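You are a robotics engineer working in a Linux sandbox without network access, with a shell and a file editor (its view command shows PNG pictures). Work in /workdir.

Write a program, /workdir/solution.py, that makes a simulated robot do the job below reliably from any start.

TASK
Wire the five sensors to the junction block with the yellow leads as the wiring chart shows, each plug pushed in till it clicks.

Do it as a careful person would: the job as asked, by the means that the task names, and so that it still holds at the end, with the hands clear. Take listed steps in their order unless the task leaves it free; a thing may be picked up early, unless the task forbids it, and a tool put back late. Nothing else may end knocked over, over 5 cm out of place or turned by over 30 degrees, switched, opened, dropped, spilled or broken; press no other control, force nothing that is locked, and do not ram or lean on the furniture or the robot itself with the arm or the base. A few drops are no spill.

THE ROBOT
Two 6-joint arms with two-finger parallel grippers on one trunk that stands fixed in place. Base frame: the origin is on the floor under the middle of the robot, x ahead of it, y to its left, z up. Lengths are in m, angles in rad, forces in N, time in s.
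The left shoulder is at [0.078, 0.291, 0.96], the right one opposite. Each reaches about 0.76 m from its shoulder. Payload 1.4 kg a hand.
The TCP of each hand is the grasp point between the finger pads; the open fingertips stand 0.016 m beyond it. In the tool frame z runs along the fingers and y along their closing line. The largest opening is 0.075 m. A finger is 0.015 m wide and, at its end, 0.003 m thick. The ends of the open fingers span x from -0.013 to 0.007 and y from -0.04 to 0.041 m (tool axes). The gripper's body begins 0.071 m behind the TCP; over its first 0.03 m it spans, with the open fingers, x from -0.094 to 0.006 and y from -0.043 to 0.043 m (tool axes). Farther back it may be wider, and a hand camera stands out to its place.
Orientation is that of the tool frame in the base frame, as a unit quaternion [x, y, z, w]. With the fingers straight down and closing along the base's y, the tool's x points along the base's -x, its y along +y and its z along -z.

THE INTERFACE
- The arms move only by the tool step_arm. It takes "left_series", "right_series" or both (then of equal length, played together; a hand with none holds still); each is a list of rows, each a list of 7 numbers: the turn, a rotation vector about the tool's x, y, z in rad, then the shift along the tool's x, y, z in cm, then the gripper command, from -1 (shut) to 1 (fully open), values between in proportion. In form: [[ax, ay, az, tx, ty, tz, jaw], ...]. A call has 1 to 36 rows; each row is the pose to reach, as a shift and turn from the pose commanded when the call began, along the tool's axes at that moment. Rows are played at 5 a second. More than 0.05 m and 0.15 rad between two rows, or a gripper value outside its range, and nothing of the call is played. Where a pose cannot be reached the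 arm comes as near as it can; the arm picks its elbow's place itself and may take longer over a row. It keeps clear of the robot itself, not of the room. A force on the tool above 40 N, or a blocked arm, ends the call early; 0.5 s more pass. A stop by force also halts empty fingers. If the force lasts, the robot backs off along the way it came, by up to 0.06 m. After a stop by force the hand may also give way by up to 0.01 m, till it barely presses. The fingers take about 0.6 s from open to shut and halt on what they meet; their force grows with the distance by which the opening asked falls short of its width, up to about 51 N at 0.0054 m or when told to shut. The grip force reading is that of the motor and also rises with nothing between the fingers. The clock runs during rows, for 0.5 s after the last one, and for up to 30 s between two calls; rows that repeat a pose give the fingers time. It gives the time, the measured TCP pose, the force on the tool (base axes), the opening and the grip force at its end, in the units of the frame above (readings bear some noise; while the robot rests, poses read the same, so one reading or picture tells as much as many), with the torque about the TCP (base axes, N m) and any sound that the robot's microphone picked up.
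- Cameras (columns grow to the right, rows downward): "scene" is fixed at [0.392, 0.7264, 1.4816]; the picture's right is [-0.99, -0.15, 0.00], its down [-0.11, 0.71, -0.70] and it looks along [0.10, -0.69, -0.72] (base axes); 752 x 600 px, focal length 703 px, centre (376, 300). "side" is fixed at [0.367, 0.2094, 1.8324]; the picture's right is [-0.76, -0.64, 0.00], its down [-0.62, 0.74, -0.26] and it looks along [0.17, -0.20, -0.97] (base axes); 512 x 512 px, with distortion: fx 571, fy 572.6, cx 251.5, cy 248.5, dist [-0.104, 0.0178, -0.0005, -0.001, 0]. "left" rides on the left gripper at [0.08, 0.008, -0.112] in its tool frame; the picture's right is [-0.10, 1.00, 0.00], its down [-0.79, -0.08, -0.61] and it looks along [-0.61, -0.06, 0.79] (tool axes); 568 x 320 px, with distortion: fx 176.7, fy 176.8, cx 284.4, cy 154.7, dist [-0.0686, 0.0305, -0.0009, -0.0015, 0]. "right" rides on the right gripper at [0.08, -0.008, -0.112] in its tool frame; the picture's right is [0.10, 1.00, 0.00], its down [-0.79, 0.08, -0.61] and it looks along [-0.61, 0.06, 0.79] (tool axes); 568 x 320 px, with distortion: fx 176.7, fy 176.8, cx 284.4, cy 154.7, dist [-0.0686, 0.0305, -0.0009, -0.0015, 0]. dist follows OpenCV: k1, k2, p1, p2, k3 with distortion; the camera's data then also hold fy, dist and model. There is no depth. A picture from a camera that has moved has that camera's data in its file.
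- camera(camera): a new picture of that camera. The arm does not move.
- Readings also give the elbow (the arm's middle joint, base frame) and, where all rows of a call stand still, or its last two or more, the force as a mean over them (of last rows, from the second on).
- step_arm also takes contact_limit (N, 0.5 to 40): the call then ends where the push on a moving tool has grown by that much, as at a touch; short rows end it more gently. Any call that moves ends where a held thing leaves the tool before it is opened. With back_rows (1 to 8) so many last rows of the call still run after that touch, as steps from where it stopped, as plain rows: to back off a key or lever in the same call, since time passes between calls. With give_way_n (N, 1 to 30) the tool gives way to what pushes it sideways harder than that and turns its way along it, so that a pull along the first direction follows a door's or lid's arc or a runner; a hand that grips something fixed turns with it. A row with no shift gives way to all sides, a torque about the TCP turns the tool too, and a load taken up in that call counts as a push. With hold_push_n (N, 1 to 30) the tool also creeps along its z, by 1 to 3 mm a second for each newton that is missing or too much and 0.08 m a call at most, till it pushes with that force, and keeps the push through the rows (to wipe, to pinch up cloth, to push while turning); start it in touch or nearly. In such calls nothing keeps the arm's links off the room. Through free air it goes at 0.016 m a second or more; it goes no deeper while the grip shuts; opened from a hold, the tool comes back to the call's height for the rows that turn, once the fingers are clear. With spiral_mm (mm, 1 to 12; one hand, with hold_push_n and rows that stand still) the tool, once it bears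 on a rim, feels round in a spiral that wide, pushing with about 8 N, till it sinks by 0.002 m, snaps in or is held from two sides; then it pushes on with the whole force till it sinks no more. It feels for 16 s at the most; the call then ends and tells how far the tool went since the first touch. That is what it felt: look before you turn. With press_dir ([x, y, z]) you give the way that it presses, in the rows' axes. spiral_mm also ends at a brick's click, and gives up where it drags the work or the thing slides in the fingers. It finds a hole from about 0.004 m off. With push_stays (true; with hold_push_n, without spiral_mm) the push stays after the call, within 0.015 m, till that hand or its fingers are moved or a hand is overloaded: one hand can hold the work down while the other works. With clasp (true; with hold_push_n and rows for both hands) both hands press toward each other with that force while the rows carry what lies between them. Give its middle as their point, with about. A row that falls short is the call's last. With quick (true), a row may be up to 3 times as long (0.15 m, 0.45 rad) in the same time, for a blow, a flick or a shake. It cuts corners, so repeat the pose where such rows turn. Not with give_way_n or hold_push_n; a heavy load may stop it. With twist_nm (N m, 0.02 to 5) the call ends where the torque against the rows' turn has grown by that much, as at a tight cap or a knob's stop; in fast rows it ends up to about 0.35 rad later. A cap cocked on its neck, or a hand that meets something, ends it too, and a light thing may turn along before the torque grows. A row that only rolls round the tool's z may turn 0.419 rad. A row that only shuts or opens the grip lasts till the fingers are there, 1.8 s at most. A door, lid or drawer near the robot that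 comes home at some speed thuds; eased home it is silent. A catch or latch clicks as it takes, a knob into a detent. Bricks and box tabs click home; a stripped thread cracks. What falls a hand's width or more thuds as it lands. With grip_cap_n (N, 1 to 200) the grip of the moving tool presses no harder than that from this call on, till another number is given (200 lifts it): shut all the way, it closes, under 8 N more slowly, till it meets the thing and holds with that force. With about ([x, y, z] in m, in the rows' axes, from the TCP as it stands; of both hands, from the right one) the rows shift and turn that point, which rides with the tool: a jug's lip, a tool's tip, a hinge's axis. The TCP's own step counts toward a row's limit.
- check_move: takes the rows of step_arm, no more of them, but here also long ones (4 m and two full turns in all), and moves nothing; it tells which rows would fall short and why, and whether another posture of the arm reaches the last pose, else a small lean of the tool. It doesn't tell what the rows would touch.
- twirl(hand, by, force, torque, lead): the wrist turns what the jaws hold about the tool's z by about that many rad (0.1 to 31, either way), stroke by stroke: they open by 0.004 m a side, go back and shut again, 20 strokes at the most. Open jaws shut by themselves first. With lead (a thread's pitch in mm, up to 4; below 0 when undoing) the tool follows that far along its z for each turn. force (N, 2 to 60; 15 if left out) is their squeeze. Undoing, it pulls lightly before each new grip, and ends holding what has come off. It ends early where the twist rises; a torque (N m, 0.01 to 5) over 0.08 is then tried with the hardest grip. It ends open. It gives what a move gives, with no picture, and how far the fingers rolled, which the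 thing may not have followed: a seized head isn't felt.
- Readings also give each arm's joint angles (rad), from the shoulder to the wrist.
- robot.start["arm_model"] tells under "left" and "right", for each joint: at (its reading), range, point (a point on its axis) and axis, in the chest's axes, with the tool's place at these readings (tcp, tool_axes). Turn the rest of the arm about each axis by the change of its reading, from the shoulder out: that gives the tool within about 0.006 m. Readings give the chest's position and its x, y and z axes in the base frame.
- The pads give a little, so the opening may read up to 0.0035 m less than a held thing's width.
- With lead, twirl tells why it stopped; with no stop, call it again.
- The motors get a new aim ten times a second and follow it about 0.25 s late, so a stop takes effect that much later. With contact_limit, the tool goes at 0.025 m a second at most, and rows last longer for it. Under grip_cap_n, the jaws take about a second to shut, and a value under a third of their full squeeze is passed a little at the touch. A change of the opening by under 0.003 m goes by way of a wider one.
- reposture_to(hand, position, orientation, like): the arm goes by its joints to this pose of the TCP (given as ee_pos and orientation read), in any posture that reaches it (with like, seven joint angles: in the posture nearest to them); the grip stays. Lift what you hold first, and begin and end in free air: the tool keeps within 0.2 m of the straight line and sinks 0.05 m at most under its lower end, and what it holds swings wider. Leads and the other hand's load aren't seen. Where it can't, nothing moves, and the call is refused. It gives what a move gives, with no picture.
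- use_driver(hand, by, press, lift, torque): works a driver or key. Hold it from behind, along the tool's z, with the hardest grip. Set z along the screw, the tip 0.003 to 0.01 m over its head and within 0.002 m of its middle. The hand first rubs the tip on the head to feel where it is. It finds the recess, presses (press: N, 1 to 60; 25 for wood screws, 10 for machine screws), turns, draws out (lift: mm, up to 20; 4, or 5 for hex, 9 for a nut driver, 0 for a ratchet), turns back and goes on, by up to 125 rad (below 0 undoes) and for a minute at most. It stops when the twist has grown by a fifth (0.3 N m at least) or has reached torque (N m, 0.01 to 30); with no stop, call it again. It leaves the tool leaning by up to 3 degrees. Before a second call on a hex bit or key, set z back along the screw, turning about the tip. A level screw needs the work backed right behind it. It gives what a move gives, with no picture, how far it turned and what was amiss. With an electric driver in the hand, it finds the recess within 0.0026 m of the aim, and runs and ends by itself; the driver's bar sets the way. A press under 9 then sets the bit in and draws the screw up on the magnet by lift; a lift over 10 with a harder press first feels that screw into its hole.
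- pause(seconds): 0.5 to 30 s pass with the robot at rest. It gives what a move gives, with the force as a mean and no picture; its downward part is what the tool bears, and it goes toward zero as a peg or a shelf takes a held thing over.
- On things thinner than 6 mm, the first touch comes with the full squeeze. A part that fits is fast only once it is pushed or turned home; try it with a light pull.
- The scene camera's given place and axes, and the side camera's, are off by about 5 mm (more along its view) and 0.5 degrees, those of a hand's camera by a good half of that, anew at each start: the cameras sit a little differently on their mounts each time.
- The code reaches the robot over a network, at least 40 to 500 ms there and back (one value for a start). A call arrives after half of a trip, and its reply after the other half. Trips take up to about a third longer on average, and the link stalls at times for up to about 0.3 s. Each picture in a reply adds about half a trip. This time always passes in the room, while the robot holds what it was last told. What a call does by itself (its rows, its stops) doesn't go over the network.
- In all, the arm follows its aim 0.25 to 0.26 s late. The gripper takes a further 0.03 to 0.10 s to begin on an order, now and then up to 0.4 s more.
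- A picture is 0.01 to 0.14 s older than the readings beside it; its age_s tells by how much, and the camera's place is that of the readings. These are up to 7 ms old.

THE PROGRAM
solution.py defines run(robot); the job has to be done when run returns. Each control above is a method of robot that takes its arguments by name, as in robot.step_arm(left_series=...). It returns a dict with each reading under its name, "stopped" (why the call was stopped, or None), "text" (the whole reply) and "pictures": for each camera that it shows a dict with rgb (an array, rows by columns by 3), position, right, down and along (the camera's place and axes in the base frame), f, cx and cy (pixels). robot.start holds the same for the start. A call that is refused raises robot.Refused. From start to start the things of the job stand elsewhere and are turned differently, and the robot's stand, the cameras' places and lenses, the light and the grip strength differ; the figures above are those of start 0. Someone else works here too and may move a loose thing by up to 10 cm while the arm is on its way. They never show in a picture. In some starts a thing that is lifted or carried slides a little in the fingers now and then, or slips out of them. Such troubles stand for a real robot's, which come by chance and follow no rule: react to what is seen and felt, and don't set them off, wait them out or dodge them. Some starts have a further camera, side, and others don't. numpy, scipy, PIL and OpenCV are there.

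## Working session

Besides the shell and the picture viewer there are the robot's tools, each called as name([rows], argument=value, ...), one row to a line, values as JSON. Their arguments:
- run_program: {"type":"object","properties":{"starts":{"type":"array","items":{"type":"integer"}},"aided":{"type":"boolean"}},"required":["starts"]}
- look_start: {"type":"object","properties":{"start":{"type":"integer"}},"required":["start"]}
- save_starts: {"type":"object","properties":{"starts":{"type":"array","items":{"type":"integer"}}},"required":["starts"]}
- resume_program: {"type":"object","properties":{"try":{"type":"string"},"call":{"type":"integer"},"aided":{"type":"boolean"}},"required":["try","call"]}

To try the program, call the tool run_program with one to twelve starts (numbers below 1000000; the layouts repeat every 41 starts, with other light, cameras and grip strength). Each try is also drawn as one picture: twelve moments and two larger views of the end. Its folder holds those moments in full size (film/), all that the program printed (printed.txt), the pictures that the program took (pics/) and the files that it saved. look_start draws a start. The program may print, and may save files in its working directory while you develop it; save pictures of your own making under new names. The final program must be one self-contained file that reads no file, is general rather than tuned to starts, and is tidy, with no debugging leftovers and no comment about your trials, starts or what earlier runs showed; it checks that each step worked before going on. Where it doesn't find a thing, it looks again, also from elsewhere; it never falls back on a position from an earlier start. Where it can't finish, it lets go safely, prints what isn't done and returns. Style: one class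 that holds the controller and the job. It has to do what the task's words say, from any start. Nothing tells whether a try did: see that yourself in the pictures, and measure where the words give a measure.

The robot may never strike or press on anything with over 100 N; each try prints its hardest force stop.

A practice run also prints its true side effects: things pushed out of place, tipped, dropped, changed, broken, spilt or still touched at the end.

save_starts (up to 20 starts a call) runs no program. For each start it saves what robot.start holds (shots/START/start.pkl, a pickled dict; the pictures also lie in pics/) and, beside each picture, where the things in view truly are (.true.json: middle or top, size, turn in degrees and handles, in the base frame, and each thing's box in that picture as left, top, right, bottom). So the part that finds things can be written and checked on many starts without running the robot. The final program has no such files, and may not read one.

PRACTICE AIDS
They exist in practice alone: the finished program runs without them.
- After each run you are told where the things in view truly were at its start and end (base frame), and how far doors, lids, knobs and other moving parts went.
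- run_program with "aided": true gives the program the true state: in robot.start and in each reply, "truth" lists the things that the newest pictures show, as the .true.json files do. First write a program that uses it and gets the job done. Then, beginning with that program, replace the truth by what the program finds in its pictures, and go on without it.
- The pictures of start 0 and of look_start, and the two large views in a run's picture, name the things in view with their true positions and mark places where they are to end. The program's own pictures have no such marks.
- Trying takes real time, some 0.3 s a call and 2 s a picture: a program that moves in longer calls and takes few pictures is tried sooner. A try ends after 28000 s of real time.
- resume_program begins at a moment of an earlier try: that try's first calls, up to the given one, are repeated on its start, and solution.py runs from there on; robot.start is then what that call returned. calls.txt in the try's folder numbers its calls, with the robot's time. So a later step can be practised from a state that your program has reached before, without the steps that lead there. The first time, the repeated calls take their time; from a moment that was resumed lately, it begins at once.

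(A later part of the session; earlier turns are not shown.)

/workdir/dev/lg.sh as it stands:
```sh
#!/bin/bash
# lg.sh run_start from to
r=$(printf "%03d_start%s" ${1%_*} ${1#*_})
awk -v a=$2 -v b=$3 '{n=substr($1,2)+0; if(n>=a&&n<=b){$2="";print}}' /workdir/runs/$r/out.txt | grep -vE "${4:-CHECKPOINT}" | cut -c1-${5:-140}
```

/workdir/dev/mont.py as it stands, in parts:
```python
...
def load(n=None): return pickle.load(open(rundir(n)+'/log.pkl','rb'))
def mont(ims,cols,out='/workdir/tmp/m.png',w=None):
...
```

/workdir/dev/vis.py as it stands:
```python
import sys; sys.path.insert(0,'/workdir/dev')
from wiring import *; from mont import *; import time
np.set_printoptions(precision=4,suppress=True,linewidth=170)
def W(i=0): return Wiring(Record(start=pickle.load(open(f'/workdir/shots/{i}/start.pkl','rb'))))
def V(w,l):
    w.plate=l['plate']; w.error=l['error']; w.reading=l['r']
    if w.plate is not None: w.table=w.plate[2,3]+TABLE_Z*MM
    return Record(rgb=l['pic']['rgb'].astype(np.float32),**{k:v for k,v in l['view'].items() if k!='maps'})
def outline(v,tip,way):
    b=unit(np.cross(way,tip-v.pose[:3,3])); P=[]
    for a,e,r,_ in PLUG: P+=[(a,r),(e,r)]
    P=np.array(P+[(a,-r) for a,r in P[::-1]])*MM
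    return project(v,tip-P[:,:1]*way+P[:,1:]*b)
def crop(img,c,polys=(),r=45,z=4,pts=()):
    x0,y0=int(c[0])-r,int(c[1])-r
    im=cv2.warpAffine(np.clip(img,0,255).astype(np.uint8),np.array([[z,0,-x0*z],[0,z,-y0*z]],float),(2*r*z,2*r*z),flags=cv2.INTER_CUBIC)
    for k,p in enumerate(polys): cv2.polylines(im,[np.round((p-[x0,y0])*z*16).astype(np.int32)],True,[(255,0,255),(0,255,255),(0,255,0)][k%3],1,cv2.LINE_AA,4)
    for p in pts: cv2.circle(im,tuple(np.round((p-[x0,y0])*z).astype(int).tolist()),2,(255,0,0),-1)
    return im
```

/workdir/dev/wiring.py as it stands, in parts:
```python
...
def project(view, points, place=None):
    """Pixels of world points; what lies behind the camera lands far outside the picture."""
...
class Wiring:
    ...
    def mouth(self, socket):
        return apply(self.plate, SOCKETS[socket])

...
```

run_program(starts=[615,616,617,618,619,620,621,622,623,624,625,626])

```text
start 615: the program ran to its end; ended at 1371 s after 1019 calls; force stops 0; side effects: none; picture: runs/067_start615/film.png
truly, at the start (base frame, m): sensor lead middle [0.532, 0.096, 0.743]; sensor plug middle [0.506, 0.372, 0.747], turned -171.0 degrees; sensor plug middle [0.557, -0.18, 0.747], turned 17.0 degrees; sensor lead middle [0.594, -0.066, 0.743]; sensor plug middle [0.583, 0.2, 0.747], turned 19.0 degrees; sensor plug middle [0.59, -0.336, 0.747], turned 11.0 degrees; sensor lead middle [0.631, -0.052, 0.743]; sensor plug middle [0.63, 0.225, 0.747], turned 6.0 degrees; sensor plug middle [0.631, -0.33, 0.747], turned 4.0 degrees; sensor lead middle [0.575, 0.084, 0.744]; sensor plug middle [0.543, 0.359, 0.747], turned 1.0 degrees; sensor plug middle [0.611, -0.19, 0.747], turned -87.0 degrees; sensor lead middle [0.72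, -0.034, 0.743]; sensor plug middle [0.751, 0.241, 0.747], turned -5.0 degrees; sensor plug middle [0.69, -0.31, 0.747], turned -6.0 degrees; foot bush middle [0.447, -0.558, 0.755], turned 180.0 degrees
truly, at the end (base frame, m): sensor lead middle [0.544, 0.113, 0.798]; sensor plug middle [0.467, 0.155, 0.793], turned -90.0 degrees; sensor plug middle [0.464, 0.074, 0.785], turned 180.0 degrees; sensor lead middle [0.548, 0.148, 0.818]; sensor plug middle [0.467, 0.295, 0.793], turned -133.0 degrees; sensor plug middle [0.465, 0.032, 0.785], turned 180.0 degrees; sensor lead middle [0.522, -0.097, 0.796]; sensor plug middle [0.464, -0.094, 0.785], turned 0.0 degrees; sensor plug middle [0.465, -0.196, 0.793], turned -44.0 degrees; sensor lead middle [0.542, 0.089, 0.795]; sensor plug middle [0.467, 0.225, 0.793], turned 0.0 degrees; sensor plug middle [0.465, -0.052, 0.785], turned -180.0 degrees; sensor lead middle [0.551, -0.138, 0.849]; sensor plug middle [0.467, -0.285, 0.793], turned 85.0 degrees; sensor plug middle [0.465, -0.01, 0.786], turned 49.0 degrees; pump cover middle [0.15, 0.815, 0.747], turned -5.0 degrees
All five sensors are wired.

start 616: the program ran to its end; ended at 1027 s after 607 calls; force stops 0; side effects: none; picture: runs/067_start616/film.png
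truly, at the start (base frame, m): sensor lead middle [0.427, 0.189, 0.743]; sensor plug middle [0.438, 0.466, 0.747], turned 5.0 degrees; sensor plug middle [0.402, -0.087, 0.747], turned 1.0 degrees; sensor lead middle [0.411, 0.005, 0.746]; sensor plug middle [0.377, 0.275, 0.747], turned 175.0 degrees; sensor plug middle [0.493, -0.258, 0.747], turned 13.0 degrees; sensor lead middle [0.484, 0.271, 0.743]; sensor plug middle [0.471, 0.549, 0.747], turned 11.0 degrees; sensor plug middle [0.499, -0.006, 0.747], turned 8.0 degrees; sensor lead middle [0.466, 0.081, 0.743]; sensor plug middle [0.5, 0.354, 0.747], turned -102.0 degrees; sensor plug middle [0.419, -0.191, 0.747], turned -5.0 degrees; sensor lead middle [0.559, 0.254, 0.743]; sensor plug middle [0.537, 0.53, 0.747], turned 5.0 degrees; sensor plug middle [0.58, -0.023, 0.747], turned 5.0 degrees; spacer sleeve middle [0.342, -0.408, 0.767], turned 180.0 degrees
truly, at the end (base frame, m): sensor lead middle [0.36, 0.079, 0.799]; sensor plug middle [0.314, 0.056, 0.785], turned 47.0 degrees; sensor plug middle [0.316, -0.045, 0.793], turned 0.0 degrees; sensor lead middle [0.369, 0.202, 0.802]; sensor plug middle [0.317, 0.305, 0.793], turned 90.0 degrees; sensor plug middle [0.314, 0.224, 0.785], turned -79.0 degrees; sensor lead middle [0.401, 0.237, 0.848]; sensor plug middle [0.316, 0.375, 0.793], turned 0.0 degrees; sensor plug middle [0.314, 0.098, 0.785], turned 179.0 degrees; sensor lead middle [0.394, 0.002, 0.819]; sensor plug middle [0.314, 0.14, 0.785], turned -45.0 degrees; sensor plug middle [0.316, -0.135, 0.793], turned -135.0 degrees; sensor lead middle [0.398, 0.309, 0.867]; sensor plug middle [0.317, 0.445, 0.793], turned -45.0 degrees; sensor plug middle [0.315, 0.182, 0.785], turned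 180.0 degrees; guide bush middle [0.297, -0.498, 0.753], turned 180.0 degrees
All five sensors are wired.

start 617: the program ran to its end; ended at 1556 s after 1061 calls; force stops 0; side effects: none; picture: runs/067_start617/film.png
truly, at the start (base frame, m): sensor lead middle [0.504, 0.098, 0.743]; sensor plug middle [0.524, 0.374, 0.747], turned -3.0 degrees; sensor plug middle [0.484, -0.179, 0.747], turned -4.0 degrees; sensor lead middle [0.549, -0.028, 0.743]; sensor plug middle [0.552, 0.249, 0.747], turned 0.0 degrees; sensor plug middle [0.545, -0.305, 0.747], turned 0.0 degrees; sensor lead middle [0.581, 0.048, 0.743]; sensor plug middle [0.59, 0.325, 0.747], turned -95.0 degrees; sensor plug middle [0.577, -0.229, 0.747], turned 0.0 degrees; sensor lead middle [0.601, -0.053, 0.743]; sensor plug middle [0.631, 0.223, 0.747], turned 2.0 degrees; sensor plug middle [0.577, -0.329, 0.747], turned -3.0 degrees; sensor lead middle [0.597, 0.137, 0.745]; sensor plug middle [0.564, 0.412, 0.747], turned -169.0 degrees; sensor plug middle [0.658, -0.131, 0.747], turned 18.0 degrees; foot bush middle [0.397, -0.508, 0.755], turned 180.0 degrees
truly, at the end (base frame, m): sensor lead middle [0.49, -0.059, 0.802]; sensor plug middle [0.414, -0.044, 0.785], turned 0.0 degrees; sensor plug middle [0.416, -0.145, 0.793], turned -1.0 degrees; sensor lead middle [0.449, 0.099, 0.803]; sensor plug middle [0.417, 0.205, 0.793], turned -179.0 degrees; sensor plug middle [0.414, 0.125, 0.785], turned 177.0 degrees; sensor lead middle [0.474, 0.139, 0.791]; sensor plug middle [0.416, 0.275, 0.793], turned -1.0 degrees; sensor plug middle [0.414, -0.002, 0.785], turned 180.0 degrees; sensor lead middle [0.48, -0.096, 0.891]; sensor plug middle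 [0.414, 0.04, 0.785], turned 0.0 degrees; sensor plug middle [0.416, -0.235, 0.793], turned -179.0 degrees; sensor lead middle [0.466, 0.185, 0.784]; sensor plug middle [0.417, 0.345, 0.793], turned -44.0 degrees; sensor plug middle [0.413, 0.083, 0.785], turned 43.0 degrees; pump cover middle [0.1, 0.865, 0.747], turned -5.0 degrees
All five sensors are wired.

start 618: the program ran to its end; ended at 927 s after 652 calls; force stops 0; side effects: none; picture: runs/067_start618/film.png
truly, at the start (base frame, m): sensor lead middle [0.394, 0.126, 0.743]; sensor plug middle [0.402, 0.402, 0.747], turned -2.0 degrees; sensor plug middle [0.379, -0.15, 0.747], turned -4.0 degrees; sensor lead middle [0.368, 0.036, 0.743]; sensor plug middle [0.371, 0.313, 0.747], turned 6.0 degrees; sensor plug middle [0.365, -0.241, 0.747], turned 1.0 degrees; sensor lead middle [0.44, -0.054, 0.744]; sensor plug middle [0.381, 0.217, 0.747], turned -86.0 degrees; sensor plug middle [0.506, -0.323, 0.747], turned 20.0 degrees; sensor lead middle [0.563, -0.061, 0.744]; sensor plug middle [0.501, 0.207, 0.747], turned -12.0 degrees; sensor plug middle [0.583, -0.335, 0.747], turned 3.0 degrees; sensor lead middle [0.516, -0.024, 0.743]; sensor plug middle [0.567, 0.248, 0.747], turned -16.0 degrees; sensor plug middle [0.458, -0.295, 0.747], turned -107.0 degrees; wiring chart middle [0.718, 0.036, 0.873], turned -98.0 degrees
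truly, at the end (base frame, m): sensor lead middle [0.388, -0.059, 0.791]; sensor plug middle [0.314, -0.044, 0.785], turned 46.0 degrees; sensor plug middle [0.316, -0.145, 0.793], turned -45.0 degrees; sensor lead middle [0.373, 0.128, 0.803]; sensor plug middle [0.317, 0.205, 0.794], turned -179.0 degrees; sensor plug middle [0.314, 0.124, 0.785], turned -135.0 degrees; sensor lead middle [0.382, 0.113, 0.791]; sensor plug middle [0.317, 0.275, 0.793], turned 0.0 degrees; sensor plug middle [0.314, -0.002, 0.785], turned 57.0 degrees; sensor lead middle [0.373, 0.17, 0.816]; sensor plug middle [0.317, 0.344, 0.793], turned 89.0 degrees; sensor plug middle [0.314, 0.082, 0.785], turned -100.0 degrees; sensor lead middle [0.355, -0.053, 0.816]; sensor plug middle [0.314, 0.04, 0.785], turned -45.0 degrees; sensor plug middle [0.316, -0.235, 0.793], turned 54.0 degrees; foot bush middle [0.297, -0.553, 0.755], turned 180.0 degrees
All five sensors are wired.

start 619: the program ran to its end; ended at 2362 s after 1837 calls; force stops 0; side effects: none; picture: runs/067_start619/film.png
truly, at the start (base frame, m): sensor lead middle [0.488, 0.157, 0.743]; sensor plug middle [0.494, 0.43, 0.747], turned 6.0 degrees; sensor plug middle [0.486, -0.115, 0.747], turned 19.0 degrees; sensor lead middle [0.51, -0.017, 0.744]; sensor plug middle [0.463, 0.255, 0.747], turned -82.0 degrees; sensor plug middle [0.547, -0.291, 0.747], turned 8.0 degrees; sensor lead middle [0.581, 0.063, 0.743]; sensor plug middle [0.584, 0.341, 0.747], turned 0.0 degrees; sensor plug middle [0.578, -0.214, 0.747], turned 0.0 degrees; sensor lead middle [0.609, 0.152, 0.743]; sensor plug middle [0.623, 0.429, 0.747], turned -2.0 degrees; sensor plug middle [0.594, -0.124,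 0.747], turned -3.0 degrees; sensor lead middle [0.676, 0.181, 0.745]; sensor plug middle [0.649, 0.457, 0.747], turned 6.0 degrees; sensor plug middle [0.699, -0.093, 0.747], turned -179.0 degrees; foot bush middle [0.397, -0.458, 0.755], turned 180.0 degrees
truly, at the end (base frame, m): sensor lead middle [0.473, 0.007, 0.794]; sensor plug middle [0.413, 0.005, 0.785], turned 1.0 degrees; sensor plug middle [0.416, -0.095, 0.793], turned 44.0 degrees; sensor lead middle [0.473, 0.168, 0.798]; sensor plug middle [0.417, 0.324, 0.793], turned 180.0 degrees; sensor plug middle [0.413, 0.048, 0.786], turned 178.0 degrees; sensor lead middle [0.485, -0.042, 0.786]; sensor plug middle [0.413, 0.09, 0.785], turned -1.0 degrees; sensor plug middle [0.416, -0.185, 0.793], turned -135.0 degrees; sensor lead middle [0.633, -0.153, 0.746]; sensor plug middle [0.544, 0.037, 0.747], turned -105.0 degrees; sensor plug middle [0.508, -0.248, 0.747], turned -155.0 degrees; sensor lead middle [0.476, 0.202, 0.794]; sensor plug middle [0.417, 0.255, 0.793], turned -27.0 degrees; sensor plug middle [0.414, 0.174, 0.785], turned -137.0 degrees; foot bush middle [0.397, -0.503, 0.755], turned 180.0 degrees
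Traceback (most recent call last):
  File "solution.py", line 2479, in run
    try: f(w)
         ~^^^
  File "solution.py", line 2485, in job
    if w.plate is None: w.work()
                        ~~~~~~^^
  File "solution.py", line 2370, in work
    self.wire()
    ~~~~~~~~~^^
  File "solution.py", line 2345, in wire
    while self.plug_all() and self.tugged and rounds < 3:
          ~~~~~~~~~~~~~^^
  File "solution.py", line 2337, in plug_all
    views = self.inspect()
  File "solution.py", line 2421, in inspect
    if s.calls>getattr(s,'cap',1700): raise TimeoutError('call cap')
                                      ^^^^^^^^^^^^^^^^^^^^^^^^^^^^^^
TimeoutError: call cap

start 620: the program ran to its end; ended at 1142 s after 770 calls; force stops 0; side effects: none; picture: runs/067_start620/film.png
truly, at the start (base frame, m): sensor lead middle [0.48, 0.232, 0.743]; sensor plug middle [0.495, 0.509, 0.747], turned -2.0 degrees; sensor plug middle [0.465, -0.045, 0.747], turned -3.0 degrees; sensor lead middle [0.515, 0.144, 0.743]; sensor plug middle [0.527, 0.421, 0.747], turned -2.0 degrees; sensor plug middle [0.503, -0.133, 0.747], turned -2.0 degrees; sensor lead middle [0.585, 0.218, 0.743]; sensor plug middle [0.612, 0.494, 0.747], turned -3.0 degrees; sensor plug middle [0.558, -0.058, 0.747], turned -2.0 degrees; sensor lead middle [0.622, 0.093, 0.743]; sensor plug middle [0.623, 0.37, 0.747], turned 1.0 degrees; sensor plug middle [0.62, -0.185, 0.747], turned 0.0 degrees; sensor lead middle [0.55, 0.078, 0.743]; sensor plug middle [0.557, 0.355, 0.747], turned -1.0 degrees; sensor plug middle [0.544, -0.199, 0.747], turned -1.0 degrees; foot bush middle [0.397, -0.408, 0.755], turned 180.0 degrees
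truly, at the end (base frame, m): sensor lead middle [0.499, 0.251, 0.798]; sensor plug middle [0.417, 0.305, 0.793], turned -90.0 degrees; sensor plug middle [0.414, 0.224, 0.785], turned -179.0 degrees; sensor lead middle [0.497, 0.239, 0.84]; sensor plug middle [0.417, 0.375, 0.793], turned -44.0 degrees; sensor plug middle [0.414, 0.098, 0.785], turned 180.0 degrees; sensor lead middle [0.491, 0.042, 0.818]; sensor plug middle [0.414, 0.056, 0.785], turned 0.0 degrees; sensor plug middle [0.416, -0.045, 0.793], turned -46.0 degrees; sensor lead middle [0.487, 0.011, 0.881]; sensor plug middle [0.414, 0.14, 0.785], turned 0.0 degrees; sensor plug middle [0.416, -0.135, 0.793], turned -136.0 degrees; sensor lead middle [0.499, 0.303, 0.83]; sensor plug middle [0.416, 0.445, 0.793], turned -135.0 degrees; sensor plug middle [0.414, 0.182, 0.785], turned -157.0 degrees
All five sensors are wired.

start 621: the program ran to its end; ended at 2278 s after 1371 calls; force stops 0; side effects: none; picture: runs/067_start621/film.png
truly, at the start (base frame, m): sensor lead middle [0.512, 0.033, 0.745]; sensor plug middle [0.518, 0.311, 0.747], turned 176.0 degrees; sensor plug middle [0.515, -0.244, 0.747], turned -3.0 degrees; sensor lead middle [0.56, -0.042, 0.744]; sensor plug middle [0.591, 0.233, 0.747], turned -1.0 degrees; sensor plug middle [0.554, -0.318, 0.747], turned 19.0 degrees; sensor lead middle [0.548, 0.12, 0.743]; sensor plug middle [0.528, 0.397, 0.747], turned 6.0 degrees; sensor plug middle [0.569, -0.156, 0.747], turned 3.0 degrees; sensor lead middle [0.647, -0.109, 0.743]; sensor plug middle [0.678, 0.166, 0.747], turned -5.0 degrees; sensor plug middle [0.616, -0.385, 0.747], turned -6.0 degrees; sensor lead middle [0.757, -0.043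, 0.743]; sensor plug middle [0.791, 0.232, 0.747], turned -6.0 degrees; sensor plug middle [0.723, -0.318, 0.747], turned -7.0 degrees; foot bush middle [0.447, -0.558, 0.755], turned 180.0 degrees
truly, at the end (base frame, m): sensor lead middle [0.533, 0.092, 0.782]; sensor plug middle [0.466, 0.155, 0.793], turned -135.0 degrees; sensor plug middle [0.464, 0.074, 0.785], turned -136.0 degrees; sensor lead middle [0.529, -0.095, 0.794]; sensor plug middle [0.464, -0.094, 0.785], turned -136.0 degrees; sensor plug middle [0.466, -0.195, 0.793], turned 135.0 degrees; sensor lead middle [0.534, 0.092, 0.785]; sensor plug middle [0.466, 0.225, 0.793], turned -2.0 degrees; sensor plug middle [0.464, -0.052, 0.785], turned 180.0 degrees; sensor lead middle [0.53, -0.117, 0.786]; sensor plug middle [0.464, -0.011, 0.785], turned 35.0 degrees; sensor plug middle [0.466, -0.285, 0.793], turned -46.0 degrees; sensor lead middle [0.481, 0.194, 0.816]; sensor plug middle [0.466, 0.295, 0.793], turned 1.0 degrees; sensor plug middle [0.465, 0.032, 0.785], turned -138.0 degrees
All five sensors are wired.

start 622: the program ran to its end; ended at 1012 s after 662 calls; force stops 0; side effects: none; picture: runs/067_start622/film.png
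truly, at the start (base frame, m): sensor lead middle [0.396, 0.021, 0.743]; sensor plug middle [0.425, 0.296, 0.747], turned -103.0 degrees; sensor plug middle [0.387, -0.256, 0.747], turned 167.0 degrees; sensor lead middle [0.413, 0.147, 0.743]; sensor plug middle [0.394, 0.424, 0.747], turned 7.0 degrees; sensor plug middle [0.432, -0.129, 0.747], turned 12.0 degrees; sensor lead middle [0.47, 0.097, 0.743]; sensor plug middle [0.477, 0.373, 0.747], turned 3.0 degrees; sensor plug middle [0.477, -0.178, 0.747], turned -3.0 degrees; sensor lead middle [0.517, 0.032, 0.743]; sensor plug middle [0.498, 0.306, 0.747], turned -2.0 degrees; sensor plug middle [0.539, -0.242, 0.747], turned 10.0 degrees; sensor lead middle [0.517, 0.138, 0.745]; sensor plug middle [0.444, 0.403, 0.747], turned 7.0 degrees; sensor plug middle [0.568, -0.13, 0.747], turned 3.0 degrees; spacer sleeve middle [0.342, -0.458, 0.767], turned 180.0 degrees
truly, at the end (base frame, m): sensor lead middle [0.374, 0.173, 0.79]; sensor plug middle [0.316, 0.255, 0.793], turned 180.0 degrees; sensor plug middle [0.314, 0.174, 0.785], turned -124.0 degrees; sensor lead middle [0.348, 0.036, 0.794]; sensor plug middle [0.314, 0.007, 0.785], turned 45.0 degrees; sensor plug middle [0.316, -0.095, 0.793], turned 0.0 degrees; sensor lead middle [0.4, -0.049, 0.825]; sensor plug middle [0.314, 0.09, 0.785], turned -34.0 degrees; sensor plug middle [0.316, -0.185, 0.793], turned -136.0 degrees; sensor lead middle [0.39, 0.255, 0.875]; sensor plug middle [0.317, 0.395, 0.793], turned -169.0 degrees; sensor plug middle [0.314, 0.133, 0.785], turned -112.0 degrees; sensor lead middle [0.389, 0.168, 0.816]; sensor plug middle [0.316, 0.325, 0.793], turned -180.0 degrees; sensor plug middle [0.314, 0.048, 0.785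], turned -100.0 degrees; foot bush middle [0.297, -0.503, 0.755], turned 180.0 degrees
All five sensors are wired.

start 623: the program ran to its end; ended at 1438 s after 834 calls; force stops 0; side effects: none; picture: runs/067_start623/film.png
truly, at the start (base frame, m): sensor lead middle [0.386, 0.0, 0.743]; sensor plug middle [0.392, 0.278, 0.747], turned 0.0 degrees; sensor plug middle [0.38, -0.277, 0.747], turned -1.0 degrees; sensor lead middle [0.433, -0.026, 0.744]; sensor plug middle [0.446, 0.251, 0.747], turned -11.0 degrees; sensor plug middle [0.421, -0.302, 0.747], turned -14.0 degrees; sensor lead middle [0.426, -0.138, 0.743]; sensor plug middle [0.472, 0.133, 0.747], turned -7.0 degrees; sensor plug middle [0.387, -0.41, 0.747], turned -1.0 degrees; sensor lead middle [0.536, 0.059, 0.743]; sensor plug middle [0.569, 0.335, 0.747], turned -6.0 degrees; sensor plug middle [0.504, -0.216, 0.747], turned -6.0 degrees; sensor lead middle [0.578, -0.147, 0.743]; sensor plug middle [0.593, 0.13, 0.747], turned -2.0 degrees; sensor plug middle [0.562, -0.423, 0.747], turned -3.0 degrees
truly, at the end (base frame, m): sensor lead middle [0.365, 0.012, 0.792]; sensor plug middle [0.316, 0.105, 0.793], turned -57.0 degrees; sensor plug middle [0.314, 0.024, 0.785], turned 137.0 degrees; sensor lead middle [0.37, -0.12, 0.79]; sensor plug middle [0.315, -0.144, 0.785], turned -42.0 degrees; sensor plug middle [0.316, -0.245, 0.793], turned -135.0 degrees; sensor lead middle [0.379, 0.009, 0.79]; sensor plug middle [0.316, 0.175, 0.793], turned -46.0 degrees; sensor plug middle [0.314, -0.102, 0.785], turned 135.0 degrees; sensor lead middle [0.397, -0.192, 0.86]; sensor plug middle [0.314, -0.06, 0.785], turned -1.0 degrees; sensor plug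 middle [0.316, -0.335, 0.793], turned -135.0 degrees; sensor lead middle [0.4, 0.109, 0.855]; sensor plug middle [0.316, 0.245, 0.793], turned -45.0 degrees; sensor plug middle [0.314, -0.018, 0.785], turned -168.0 degrees; pump cover middle [0.0, 0.765, 0.747], turned -5.0 degrees
All five sensors are wired.

start 624: the program ran to its end; ended at 1234 s after 736 calls; force stops 0; side effects: none; picture: runs/067_start624/film.png
truly, at the start (base frame, m): sensor lead middle [0.364, 0.139, 0.745]; sensor plug middle [0.379, 0.409, 0.747], turned 13.0 degrees; sensor plug middle [0.317, -0.132, 0.747], turned 179.0 degrees; sensor lead middle [0.323, 0.117, 0.749]; sensor plug middle [0.333, 0.385, 0.747], turned -15.0 degrees; sensor plug middle [0.429, -0.126, 0.747], turned -135.0 degrees; sensor lead middle [0.373, -0.031, 0.743]; sensor plug middle [0.415, 0.242, 0.747], turned -6.0 degrees; sensor plug middle [0.343, -0.304, 0.747], turned -1.0 degrees; sensor lead middle [0.369, 0.058, 0.743]; sensor plug middle [0.41, 0.331, 0.747], turned 5.0 degrees; sensor plug middle [0.319, -0.214, 0.747], turned -4.0 degrees; sensor lead middle [0.517, -0.059, 0.743]; sensor plug middle [0.492, 0.217, 0.747], turned 6.0 degrees; sensor plug middle [0.542, -0.335, 0.747], turned 6.0 degrees; wiring chart middle [0.658, 0.099, 0.873], turned -97.0 degrees
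truly, at the end (base frame, m): sensor lead middle [0.333, 0.158, 0.789]; sensor plug middle [0.266, 0.205, 0.793], turned -78.0 degrees; sensor plug middle [0.263, 0.124, 0.785], turned -158.0 degrees; sensor lead middle [0.328, 0.144, 0.795]; sensor plug middle [0.266, 0.275, 0.793], turned 80.0 degrees; sensor plug middle [0.264, -0.002, 0.785], turned 169.0 degrees; sensor lead middle [0.336, -0.075, 0.804]; sensor plug middle [0.264, 0.04, 0.785], turned -69.0 degrees; sensor plug middle [0.266, -0.234, 0.793], turned -22.0 degrees; sensor lead middle [0.329, -0.038, 0.803]; sensor plug middle [0.265, -0.044, 0.785], turned -69.0 degrees; sensor plug middle [0.266, -0.145, 0.793], turned 0.0 degrees; sensor lead middle [0.342, 0.207, 0.869]; sensor plug middle [0.266, 0.345, 0.793], turned -147.0 degrees; sensor plug middle [0.264, 0.083, 0.785], turned -111.0 degrees; foot bush middle [0.247, -0.553, 0.755], turned 180.0 degrees
All five sensors are wired.

start 625: the program ran to its end; ended at 1515 s after 889 calls; force stops 0; side effects: none; picture: runs/067_start625/film.png
truly, at the start (base frame, m): sensor lead middle [0.546, -0.042, 0.745]; sensor plug middle [0.493, 0.229, 0.753], turned -134.0 degrees; sensor plug middle [0.596, -0.314, 0.747], turned 8.0 degrees; sensor lead middle [0.562, 0.131, 0.743]; sensor plug middle [0.525, 0.406, 0.747], turned 15.0 degrees; sensor plug middle [0.585, -0.145, 0.747], turned 7.0 degrees; sensor lead middle [0.66, -0.029, 0.745]; sensor plug middle [0.616, 0.245, 0.747], turned 5.0 degrees; sensor plug middle [0.705, -0.302, 0.747], turned -175.0 degrees; sensor lead middle [0.658, 0.051, 0.743]; sensor plug middle [0.668, 0.327, 0.747], turned 7.0 degrees; sensor plug middle [0.657,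 -0.225, 0.747], turned 13.0 degrees; sensor lead middle [0.689, 0.141, 0.744]; sensor plug middle [0.74, 0.413, 0.747], turned 0.0 degrees; sensor plug middle [0.618, -0.127, 0.747], turned -110.0 degrees; foot bush middle [0.447, -0.508, 0.755], turned 180.0 degrees
truly, at the end (base frame, m): sensor lead middle [0.501, 0.102, 0.799]; sensor plug middle [0.466, 0.205, 0.793], turned 179.0 degrees; sensor plug middle [0.464, 0.124, 0.785], turned 178.0 degrees; sensor lead middle [0.533, -0.052, 0.805]; sensor plug middle [0.464, -0.044, 0.785], turned -1.0 degrees; sensor plug middle [0.466, -0.145, 0.793], turned 0.0 degrees; sensor lead middle [0.541, 0.124, 0.807]; sensor plug middle [0.466, 0.275, 0.793], turned -90.0 degrees; sensor plug middle [0.464, -0.002, 0.785], turned -178.0 degrees; sensor lead middle [0.55, -0.083, 0.844]; sensor plug middle [0.464, 0.04, 0.785], turned 0.0 degrees; sensor plug middle [0.467, -0.235, 0.793], turned -138.0 degrees; sensor lead middle [0.538, 0.194, 0.797]; sensor plug middle [0.467, 0.345, 0.793], turned -90.0 degrees; sensor plug middle [0.464, 0.082, 0.785], turned -135.0 degrees
All five sensors are wired.

start 626: the program ran to its end; ended at 996 s after 685 calls; force stops 0; side effects: none; picture: runs/067_start626/film.png
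truly, at the start (base frame, m): sensor lead middle [0.388, 0.074, 0.743]; sensor plug middle [0.38, 0.351, 0.747], turned 3.0 degrees; sensor plug middle [0.396, -0.203, 0.747], turned 2.0 degrees; sensor lead middle [0.408, 0.178, 0.743]; sensor plug middle [0.371, 0.449, 0.747], turned 25.0 degrees; sensor plug middle [0.408, -0.098, 0.747], turned 3.0 degrees; sensor lead middle [0.444, 0.242, 0.743]; sensor plug middle [0.423, 0.519, 0.747], turned 11.0 degrees; sensor plug middle [0.475, -0.033, 0.747], turned 12.0 degrees; sensor lead middle [0.542, 0.054, 0.743]; sensor plug middle [0.52, 0.33, 0.747], turned 6.0 degrees; sensor plug middle [0.565, -0.222, 0.747], turned 5.0 degrees; sensor lead middle [0.508, 0.119, 0.743]; sensor plug middle [0.496, 0.396, 0.747], turned 3.0 degrees; sensor plug middle [0.52, -0.158, 0.747], turned 3.0 degrees; spacer sleeve middle [0.342, -0.408, 0.767], turned 180.0 degrees
truly, at the end (base frame, m): sensor lead middle [0.398, 0.252, 0.816]; sensor plug middle [0.316, 0.305, 0.793], turned -135.0 degrees; sensor plug middle [0.315, 0.224, 0.785], turned -135.0 degrees; sensor lead middle [0.384, 0.051, 0.803]; sensor plug middle [0.314, 0.055, 0.785], turned 0.0 degrees; sensor plug middle [0.316, -0.045, 0.793], turned 22.0 degrees; sensor lead middle [0.401, 0.242, 0.832]; sensor plug middle [0.316, 0.375, 0.793], turned 0.0 degrees; sensor plug middle [0.314, 0.098, 0.785], turned 179.0 degrees; sensor lead middle [0.398, 0.311, 0.859]; sensor plug middle [0.317, 0.445, 0.793], turned -135.0 degrees; sensor plug middle [0.314, 0.182, 0.785], turned -100.0 degrees; sensor lead middle [0.29, 0.058, 0.858]; sensor plug middle [0.314, 0.139, 0.785], turned 2.0 degrees; sensor plug middle [0.316, -0.134, 0.793], turned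 179.0 degrees; guide bush middle [0.297, -0.498, 0.753], turned 180.0 degrees
All five sensors are wired.
```

```bash
cd /workdir; for s in $(seq 615 626); do d=runs/067_start$s; echo $s $(ls $d/pics | grep -c png) $(ls -tr --time-style=+%H:%M -l $d/state_*.pkl | awk '{print $6}' | sed -n '1p;$p' | tr '\n' ' ') $(stat -c %y $d/film.png | cut -c12-16); done; python dev/sm.py 67 619 | grep -vE '^[0-9]+ P[0-9][lr] -?[0-9]+,-?[0-9]+ o1[0-9.]+( c)? v[-0-9.]+ p OK( c)?$' | cut -c1-220
```

```text
615 213 09:53 10:34 00:00
616 142 09:54 10:24 00:00
617 211 09:54 10:38 00:00
618 152 09:53 10:23 00:00
619 348 09:53 11:15 00:00
620 157 09:53 10:26 00:00
621 243 09:54 11:01 00:00
622 141 09:53 10:24 00:00
623 168 09:54 10:33 00:00
624 168 09:54 10:28 00:00
625 185 09:53 10:37 00:00
626 159 09:54 10:24 00:00
== 67_start619
 FREE FREE FREE o13.0 freed
680 P1r 181,-209 o12.8 c v-1.3 p c p c p c p c p c p c p c
952 P1r 44,-281 c
977 Sr 54,-266 o12.5 c c
1019 P1r 142,-265 o12.3 c v-1.3 p c p p c p c p p c p c
1282 P1r 110,-343 o12.5 v-0.5 p c p c p c p p p c p
1547 Sr 138,-347 o12.5
1566 P1r 166,-346 o12.5 v-0.6 p c p c p p c p p c p !if s.calls>getattr(s,'cap',1700): raise TimeoutError('call cap') !TimeoutError: call cap 
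```

```bash
cd /workdir && dev/lg.sh 67_619 680 952 'pick fit|look' 150 | head -90
```

```text
[680  survey 1 sure 0s
[680  PLUG 1 [ 0.1809 -0.2093 -0.0255] [ 0.1195 -0.9928 0. ] ('right', (0.0), 0.12, (0.26))
[689  landed [-0.1 0.3 -1.3] [-0. -0.2 0.2] [-6.7 -3.1 4.5]
[690  pushed [ 0.4 0. -1.1] [ 0.1 0. -0.1]
[691  gentle 0.0136 [-1.4 0.5 -2. ] [ 0.2 0.4 -0.2]
[692  shut 0.0128 52.9 [-1.3 0.3 -2. ] [ 0.2 0.4 -0.2]
[693  lifted est [33.2 0. 15.7] 83 0 tilt 90
[694  seen est [34.4 -1.9 14.2] 86 0.3 tilt 93
[694  pivot plan (1, 0, 0.6)
[694  CLEAR 0.3
[707  felt [0.6 0.5 0.3 0.6 0.6 0.7 0.6 0.6 0.1 0.7 0.1 0.4 0.5]
[717  pivot 3.2 [17.1 11.1 2. -0.5 -1.3] 4.1
[719  flat est [18.8 -1.9 41.3] 34 0 tilt 0
[722  walled est [20.1 -0.5 38.8] 39 0.27 tilt 5
[726  over est [20.1 -0.5 38.8] 39 0.27 tilt 0
[726  again est [20.8 -0.7 38.6] 40 0.28 tilt 1
[732  touch est [20.1 -0.5 38.8] 39 0.27 tilt 0
[733  press 4 [-0.3 -0.9 -5.1] [-1.6 -2.3 5.6]
[734  press 9 [-0.9 -0.9 -7.8] [0.9 4.3 9.5]
[735  press 15 [ -4.6 -0.5 -11. ] [-0.2 -0.4 15.5]
[736  press 16 [ -3.8 -1.7 -12. ] [-2.5 -2.6 16.7]
[737  press 16 [ -5.2 0.1 -11.8] [ 0.9 1.8 16.5]
[738  press 17 [ -4.2 -1.5 -12.9] [-1.3 0.4 16.4]
[739  press 17 [ -4.7 -1.3 -13.3] [-1.9 -2.1 17.7]
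[740  press 20 [ -5.4 -3.2 -16. ] [ 0.2 4.7 18.2]
[741  failed est [20.1 -0.5 38.8] 39 0.27 tilt 1
[742  press 1 [ 1.5 -0.9 -7.3] [-0.5 2. 2.7]
[743  CLEAR 1.0
[753  felt [1.3 2.1 1. 0.7 1.1 0.5 0.7 1.1 0.4 0.6]
[757  over est [20.1 -0.5 38.8] 39 0.27 tilt 0
[757  again est [21.2 -0.5 38.4] 40 0.27 tilt 2
[763  touch est [20.1 -0.5 38.8] 39 0.27 tilt 0
[764  press 4 [-1.2 0.3 -3.6] [ 0.1 -2.1 2.8]
[765  press 9 [-3.3 1. -6.9] [ 0.2 -1.4 7. ]
[766  press 15 [ -6.6 1.7 -10.2] [ 2. 2.9 11.8]
[767  press 16 [ -4.9 -0.6 -12. ] [-2.8 -3.2 16.5]
[768  press 16 [ -5.9 0.6 -11.8] [ 0.7 2.1 15.8]
[769  press 17 [ -5.4 -0.5 -12.7] [-0.8 1.6 17.6]
[770  press 17 [ -6.2 0.7 -13.3] [-1. -3.2 16.9]
[771  press 20 [ -6.7 -2. -16.1] [ 0. 2.9 18.4]
[772  failed est [20.1 -0.5 38.8] 39 0.27 tilt 1
[773  press 1 [ 0.2 0.2 -7. ] [1.3 4.3 3.2]
[774  CLEAR 1.0
[784  felt [2.1 2. 0.9 0.3 1.3 0.9 0.9 1.1 1.1 1.5]
[788  over est [20.1 -0.5 38.8] 39 0.27 tilt 0
[788  again est [21.3 -0.4 38.4] 41 0.27 tilt 2
[796  touch est [20.1 -0.5 38.8] 39 0.27 tilt 0
[797  press 4 [-1.2 0.7 -4.2] [2.2 2.8 3.4]
[798  press 9 [-3.5 1. -7.7] [-1.3 -3.8 8.8]
[799  press 15 [ -5.1 0.5 -10.5] [ 1. 2.2 14.6]
[800  press 16 [ -4.2 -1.3 -12. ] [-1.9 -2. 16.6]
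[801  press 16 [ -5.5 0.2 -12. ] [ 0.8 1.6 16.2]
[802  press 17 [ -4.9 -0.9 -13. ] [ 0.5 2. 16.5]
[803  press 17 [ -5.2 -0.2 -13.4] [-1.7 -2. 18. ]
[804  press 20 [ -6. -2.7 -15.8] [ 0.3 2.8 19.2]
[805  failed est [20.1 -0.5 38.8] 39 0.27 tilt 1
[806  press 1 [ 1.2 -0.3 -7.4] [-0.1 0.3 2.2]
[807  CLEAR 1.0
[817  felt [0.8 1.6 1.2 0.2 1.2 0.6 0.7 0.5 1.1 1.1]
[821  over est [20.1 -0.5 38.8] 39 0.27 tilt 0
[821  again est [21.1 -0.7 38.2] 40 0.27 tilt 2
[827  touch est [20.1 -0.5 38.8] 39 0.27 tilt 0
[828  press 4 [ 0.1 -0.4 -3.9] [-1.9 -3.2 3.9]
[829  press 9 [-1.6 0.1 -7.2] [ 0.1 -0.7 8.5]
[830  press 15 [ -5.1 0.7 -10. ] [ 0.9 2.8 15.8]
[831  press 16 [ -3.9 -1. -11.9] [-2.8 -1.2 15.7]
[832  press 16 [ -5.2 0.9 -11.3] [ 1.4 2. 17.5]
[833  press 17 [ -4.8 -0.4 -12.5] [ 0.4 3.3 17.2]
[834  press 17 [ -5.2 0.6 -12.8] [ 1.1 -0.1 18.2]
[835  press 20 [ -5.7 -2. -15.4] [ 1.2 2.6 18.3]
[836  failed est [20.1 -0.5 38.8] 39 0.27 tilt 2
[837  press 1 [ 1.1 -0.1 -6.7] [-0.2 0.2 2.9]
[838  CLEAR 1.0
[848  felt [1. 0.4 1.7 0.9 0.6 0.5 0.9 1.1 1.5 1.2]
[852  over est [20.1 -0.5 38.8] 39 0.27 tilt 0
[852  again est [21.7 -0.6 38.7] 41 0.27 tilt 2
[858  touch est [20.1 -0.5 38.8] 39 0.27 tilt 0
[859  press 4 [-5. -0.3 -1.7] [0.9 2.5 4.9]
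[860  press 9 [-5.8 -0.3 -3.6] [0.8 1.4 9.5]
[861  press 15 [-9.3 -0.2 -6.8] [ 0.2 -1.3 15.1]
[862  press 16 [-8.1 -1.2 -7.3] [-2. -2.4 16.6]
[863  press 16 [-9. 0.5 -6.4] [ 0.9 1.7 15.3]
[864  press 17 [-7.9 -0.8 -6.9] [ 0. 2. 16.3]
[865  press 17 [ -6.7 0.6 -13.1] [-1.7 -3.5 15.3]
[866  press 20 [ -5.6 -2. -15.4] [-1.6 2.1 19.3]
[867  failed est [20.1 -0.5 38.8] 39 0.27 tilt 1
[868  press 1 [ 0.9 -0.6 -7.1] [0. 2.2 1.7]
[869  CLEAR 1.0
[879  felt [1. 0.9 1.2 1.4 0.9 1.3 0.8 1.1 0.5 0.7]
[883  over est [20.1 -0.5 38.8] 39 0.27 tilt 0
```

```bash
cd /workdir && for s in 615 617 621 623 625; do python dev/sm.py 67 $s | grep -vE '^[0-9]+ P[0-9][lr] -?[0-9]+,-?[0-9]+ o1[0-9.]+( c)? v[-0-9.]+ p OK( c)?$' | cut -c1-160; done; python dev/sm.py 67 619 | cut -c1-60
```

```text
== 67_start615
77 P7l 63,366 high o6.8
107 P7l 63,364 high o12.5 v-1.9 p OK c
535 REHANGr 287,246 o12.9 c
601 P2r 89,-217 o12.5 c v0.4 c p p p c p p c p c p c
854 Sr 159,-199 o12.9 c c
955 P9r 66,-389 o12.5 v-3.2 p OK c [1019 1371s
== 67_start617
192 P7l 155,188 high o12.4 v-0.5 p OK c
312 P6l 176,256 o12.7 c v-1.2
377 Sl 44,329
392 REPLUGl 34,313 {heard: pop} c p OK
475 Sl 122,332 o12.7
496 P6l 93,368
565 REHANGl 34,313 o12.7 c c
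646 Sl 145,210 o12.4 c c
692 Sl 129,294 o12.4 c {heard: thud}
725 Sl 110,379 o12.4
745 Sl 146,296 o12.4 c
777 D- 95,355 c
872 P5l 52,278 high o12.4 c v-2. p OK c
1002 P9r 164,-386 o12.4 v-2. p OK c [1061 1556s
== 67_start621
28 P0r 51,-226 high o12.6 v-2.1 p OK
76 P7l 54,355 high o12.3 v-3.6 p OK c
365 Sl 212,176 o13.2 c c
416 P2l 98,174 high o12.3 c v-1.8 p OK
563 REHANGr 325,242 o12.9 c c
713 Sl 141,-69 o12.9 c
746 Sl 98,358 o12.6
766 Sl 82,432 o12.9
784 REPLUGl 100,383 {heard: pop} c SHED- TRAPPED
840 Sl 86,17
856 D- 85,14
870 Sl 84,11
884 REHANGl 86,23 o12.9 c
952 Sl 47,214 c
972 P1l -134,284
986 Sl 44,221 o12.9 c c
1084 D- 16,444
1106 P5l 143,444 o12.6 v0.2 p OK c AGAIN c AGAIN c AGAIN c AGAIN c AGAIN c AGAIN c AGAIN c AGAIN c [1371 2278s
== 67_start623
421 P2l 257,400 o12.1 R
559 P1r 250,-354 o12.2 v-4.4 p OK FAINT
618 P5l 295,227 o12.6 v-1.5 p OK c FAINT AGAIN R c AGAIN R c AGAIN R c AGAIN R c AGAIN R c AGAIN R c [834 1438s
== 67_start625
260 Sr 239,-335 o12.9
485 Sr 196,-254 o12.9
582 REHANGr 226,315 o12.2 c c
663 P1r 80,-360 o12.2 c v-2.4 c p OK
731 P5l 45,28
735 P5l 46,29
749 REPLUGl 58,-6 {heard: pop} c p OK
832 P5l 95,412 o12.6 v-2.7 p OK c [889 1515s
== 67_start619
 FREE FREE FREE o13.0 freed
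204 P0l 88,-60 o12.8 v-4.1 p OK
251 P7l 257,393 o12.8 v-3.7 p OK c
309 P4l 81,334 o12.1 c v-3.1 p OK
378 P8r 88,-197 o12.3 v-3.7 p OK c
436 P3r 128,-402 o12.3 v0.1 p OK
488 P6l 64,136 o12.3 c v-1.2 p OK c
558 P2l 171,244 o12.1 v-5.5 p OK
611 P9r 170,-327 o12.5 c v-3. p OK c
680 P1r 181,-209 o12.8 c v-1.3 p c p c p c p c p c p c p c
952 P1r 44,-281 c
977 Sr 54,-266 o12.5 c c
1019 P1r 142,-265 o12.3 c v-1.3 p c p p c p c p p c p c
1282 P1r 110,-343 o12.5 v-0.5 p c p c p c p p p c p
1547 Sr 138,-347 o12.5
1566 P1r 166,-346 o12.5 v-0.6 p c p c p p c p p c p !if s.ca
```

```bash
cd /workdir && cat dev/pv.py; grep -n "touch est\|failed est" runs/067_start619/out.txt | sed 's/ est.*//' | awk -F'[[ ]' '{print $2}' | tr '\n' ' '; python dev/pv.py 4 50 '67_619:[732,741,763,772,858,867]'
```

```text
import sys; sys.path.insert(0,'/workdir/dev')
from vis import *
# pv.py cols radius run:calls ...   (radius 0 = whole picture)
ims=[]; r0=int(sys.argv[2])
for r in sys.argv[3:]:
    r,_,sel=r.partition(':'); sel=eval(sel)
    for l in load(r):
        if int(l['tag'].split()[0]) in sel: ims.append(lab(crop(l['pic']['rgb'],(285,125),r=r0,z=max(1,135//r0)) if r0 else l['pic']['rgb'],r+' '+l['tag']))
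mont(ims,int(sys.argv[1]))
241 291 367 417 477 539 602 661 732 741 763 772 796 805 827 836 858 867 887 896 923 932 1071 1080 1104 1113 1132 1141 1164 1173 1204 1213 1224 1233 1253 1262 1326 1335 1366 1375 1400 1409 1431 1440 1460 1469 1481 1490 1519 1528 1616 1625 1656 1665 1690 1699 1720 1729 1757 1766 1782 1791 1820 1829 
```

View /workdir/tmp/m.png

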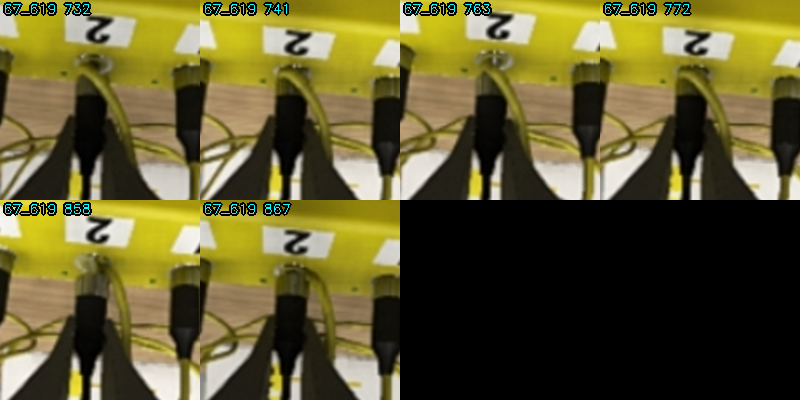

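```bash
cd /workdir && python - <<'EOF'
import sys; sys.path.insert(0,'/workdir/dev')
from vis import *
w=W(); ims=[]
for l in load('67_619'):
    c=int(l['tag'].split()[0])
    if l['plate'] is None: continue
    if l['cam'] in('scene','side') and c in (308,309,378,436,558,680,952,1282):
        v=V(w,l); ims.append(lab(crop(v.rgb,project(v,w.mouth(1)),r=90,z=3),l['tag']))
    if l['cam']=='right' and c in (722,724,726,1071,1326,1616): ims.append(lab(l['pic']['rgb'],l['tag']))
mont(ims,4,w=480)
EOF
```

```text
(no output)
```

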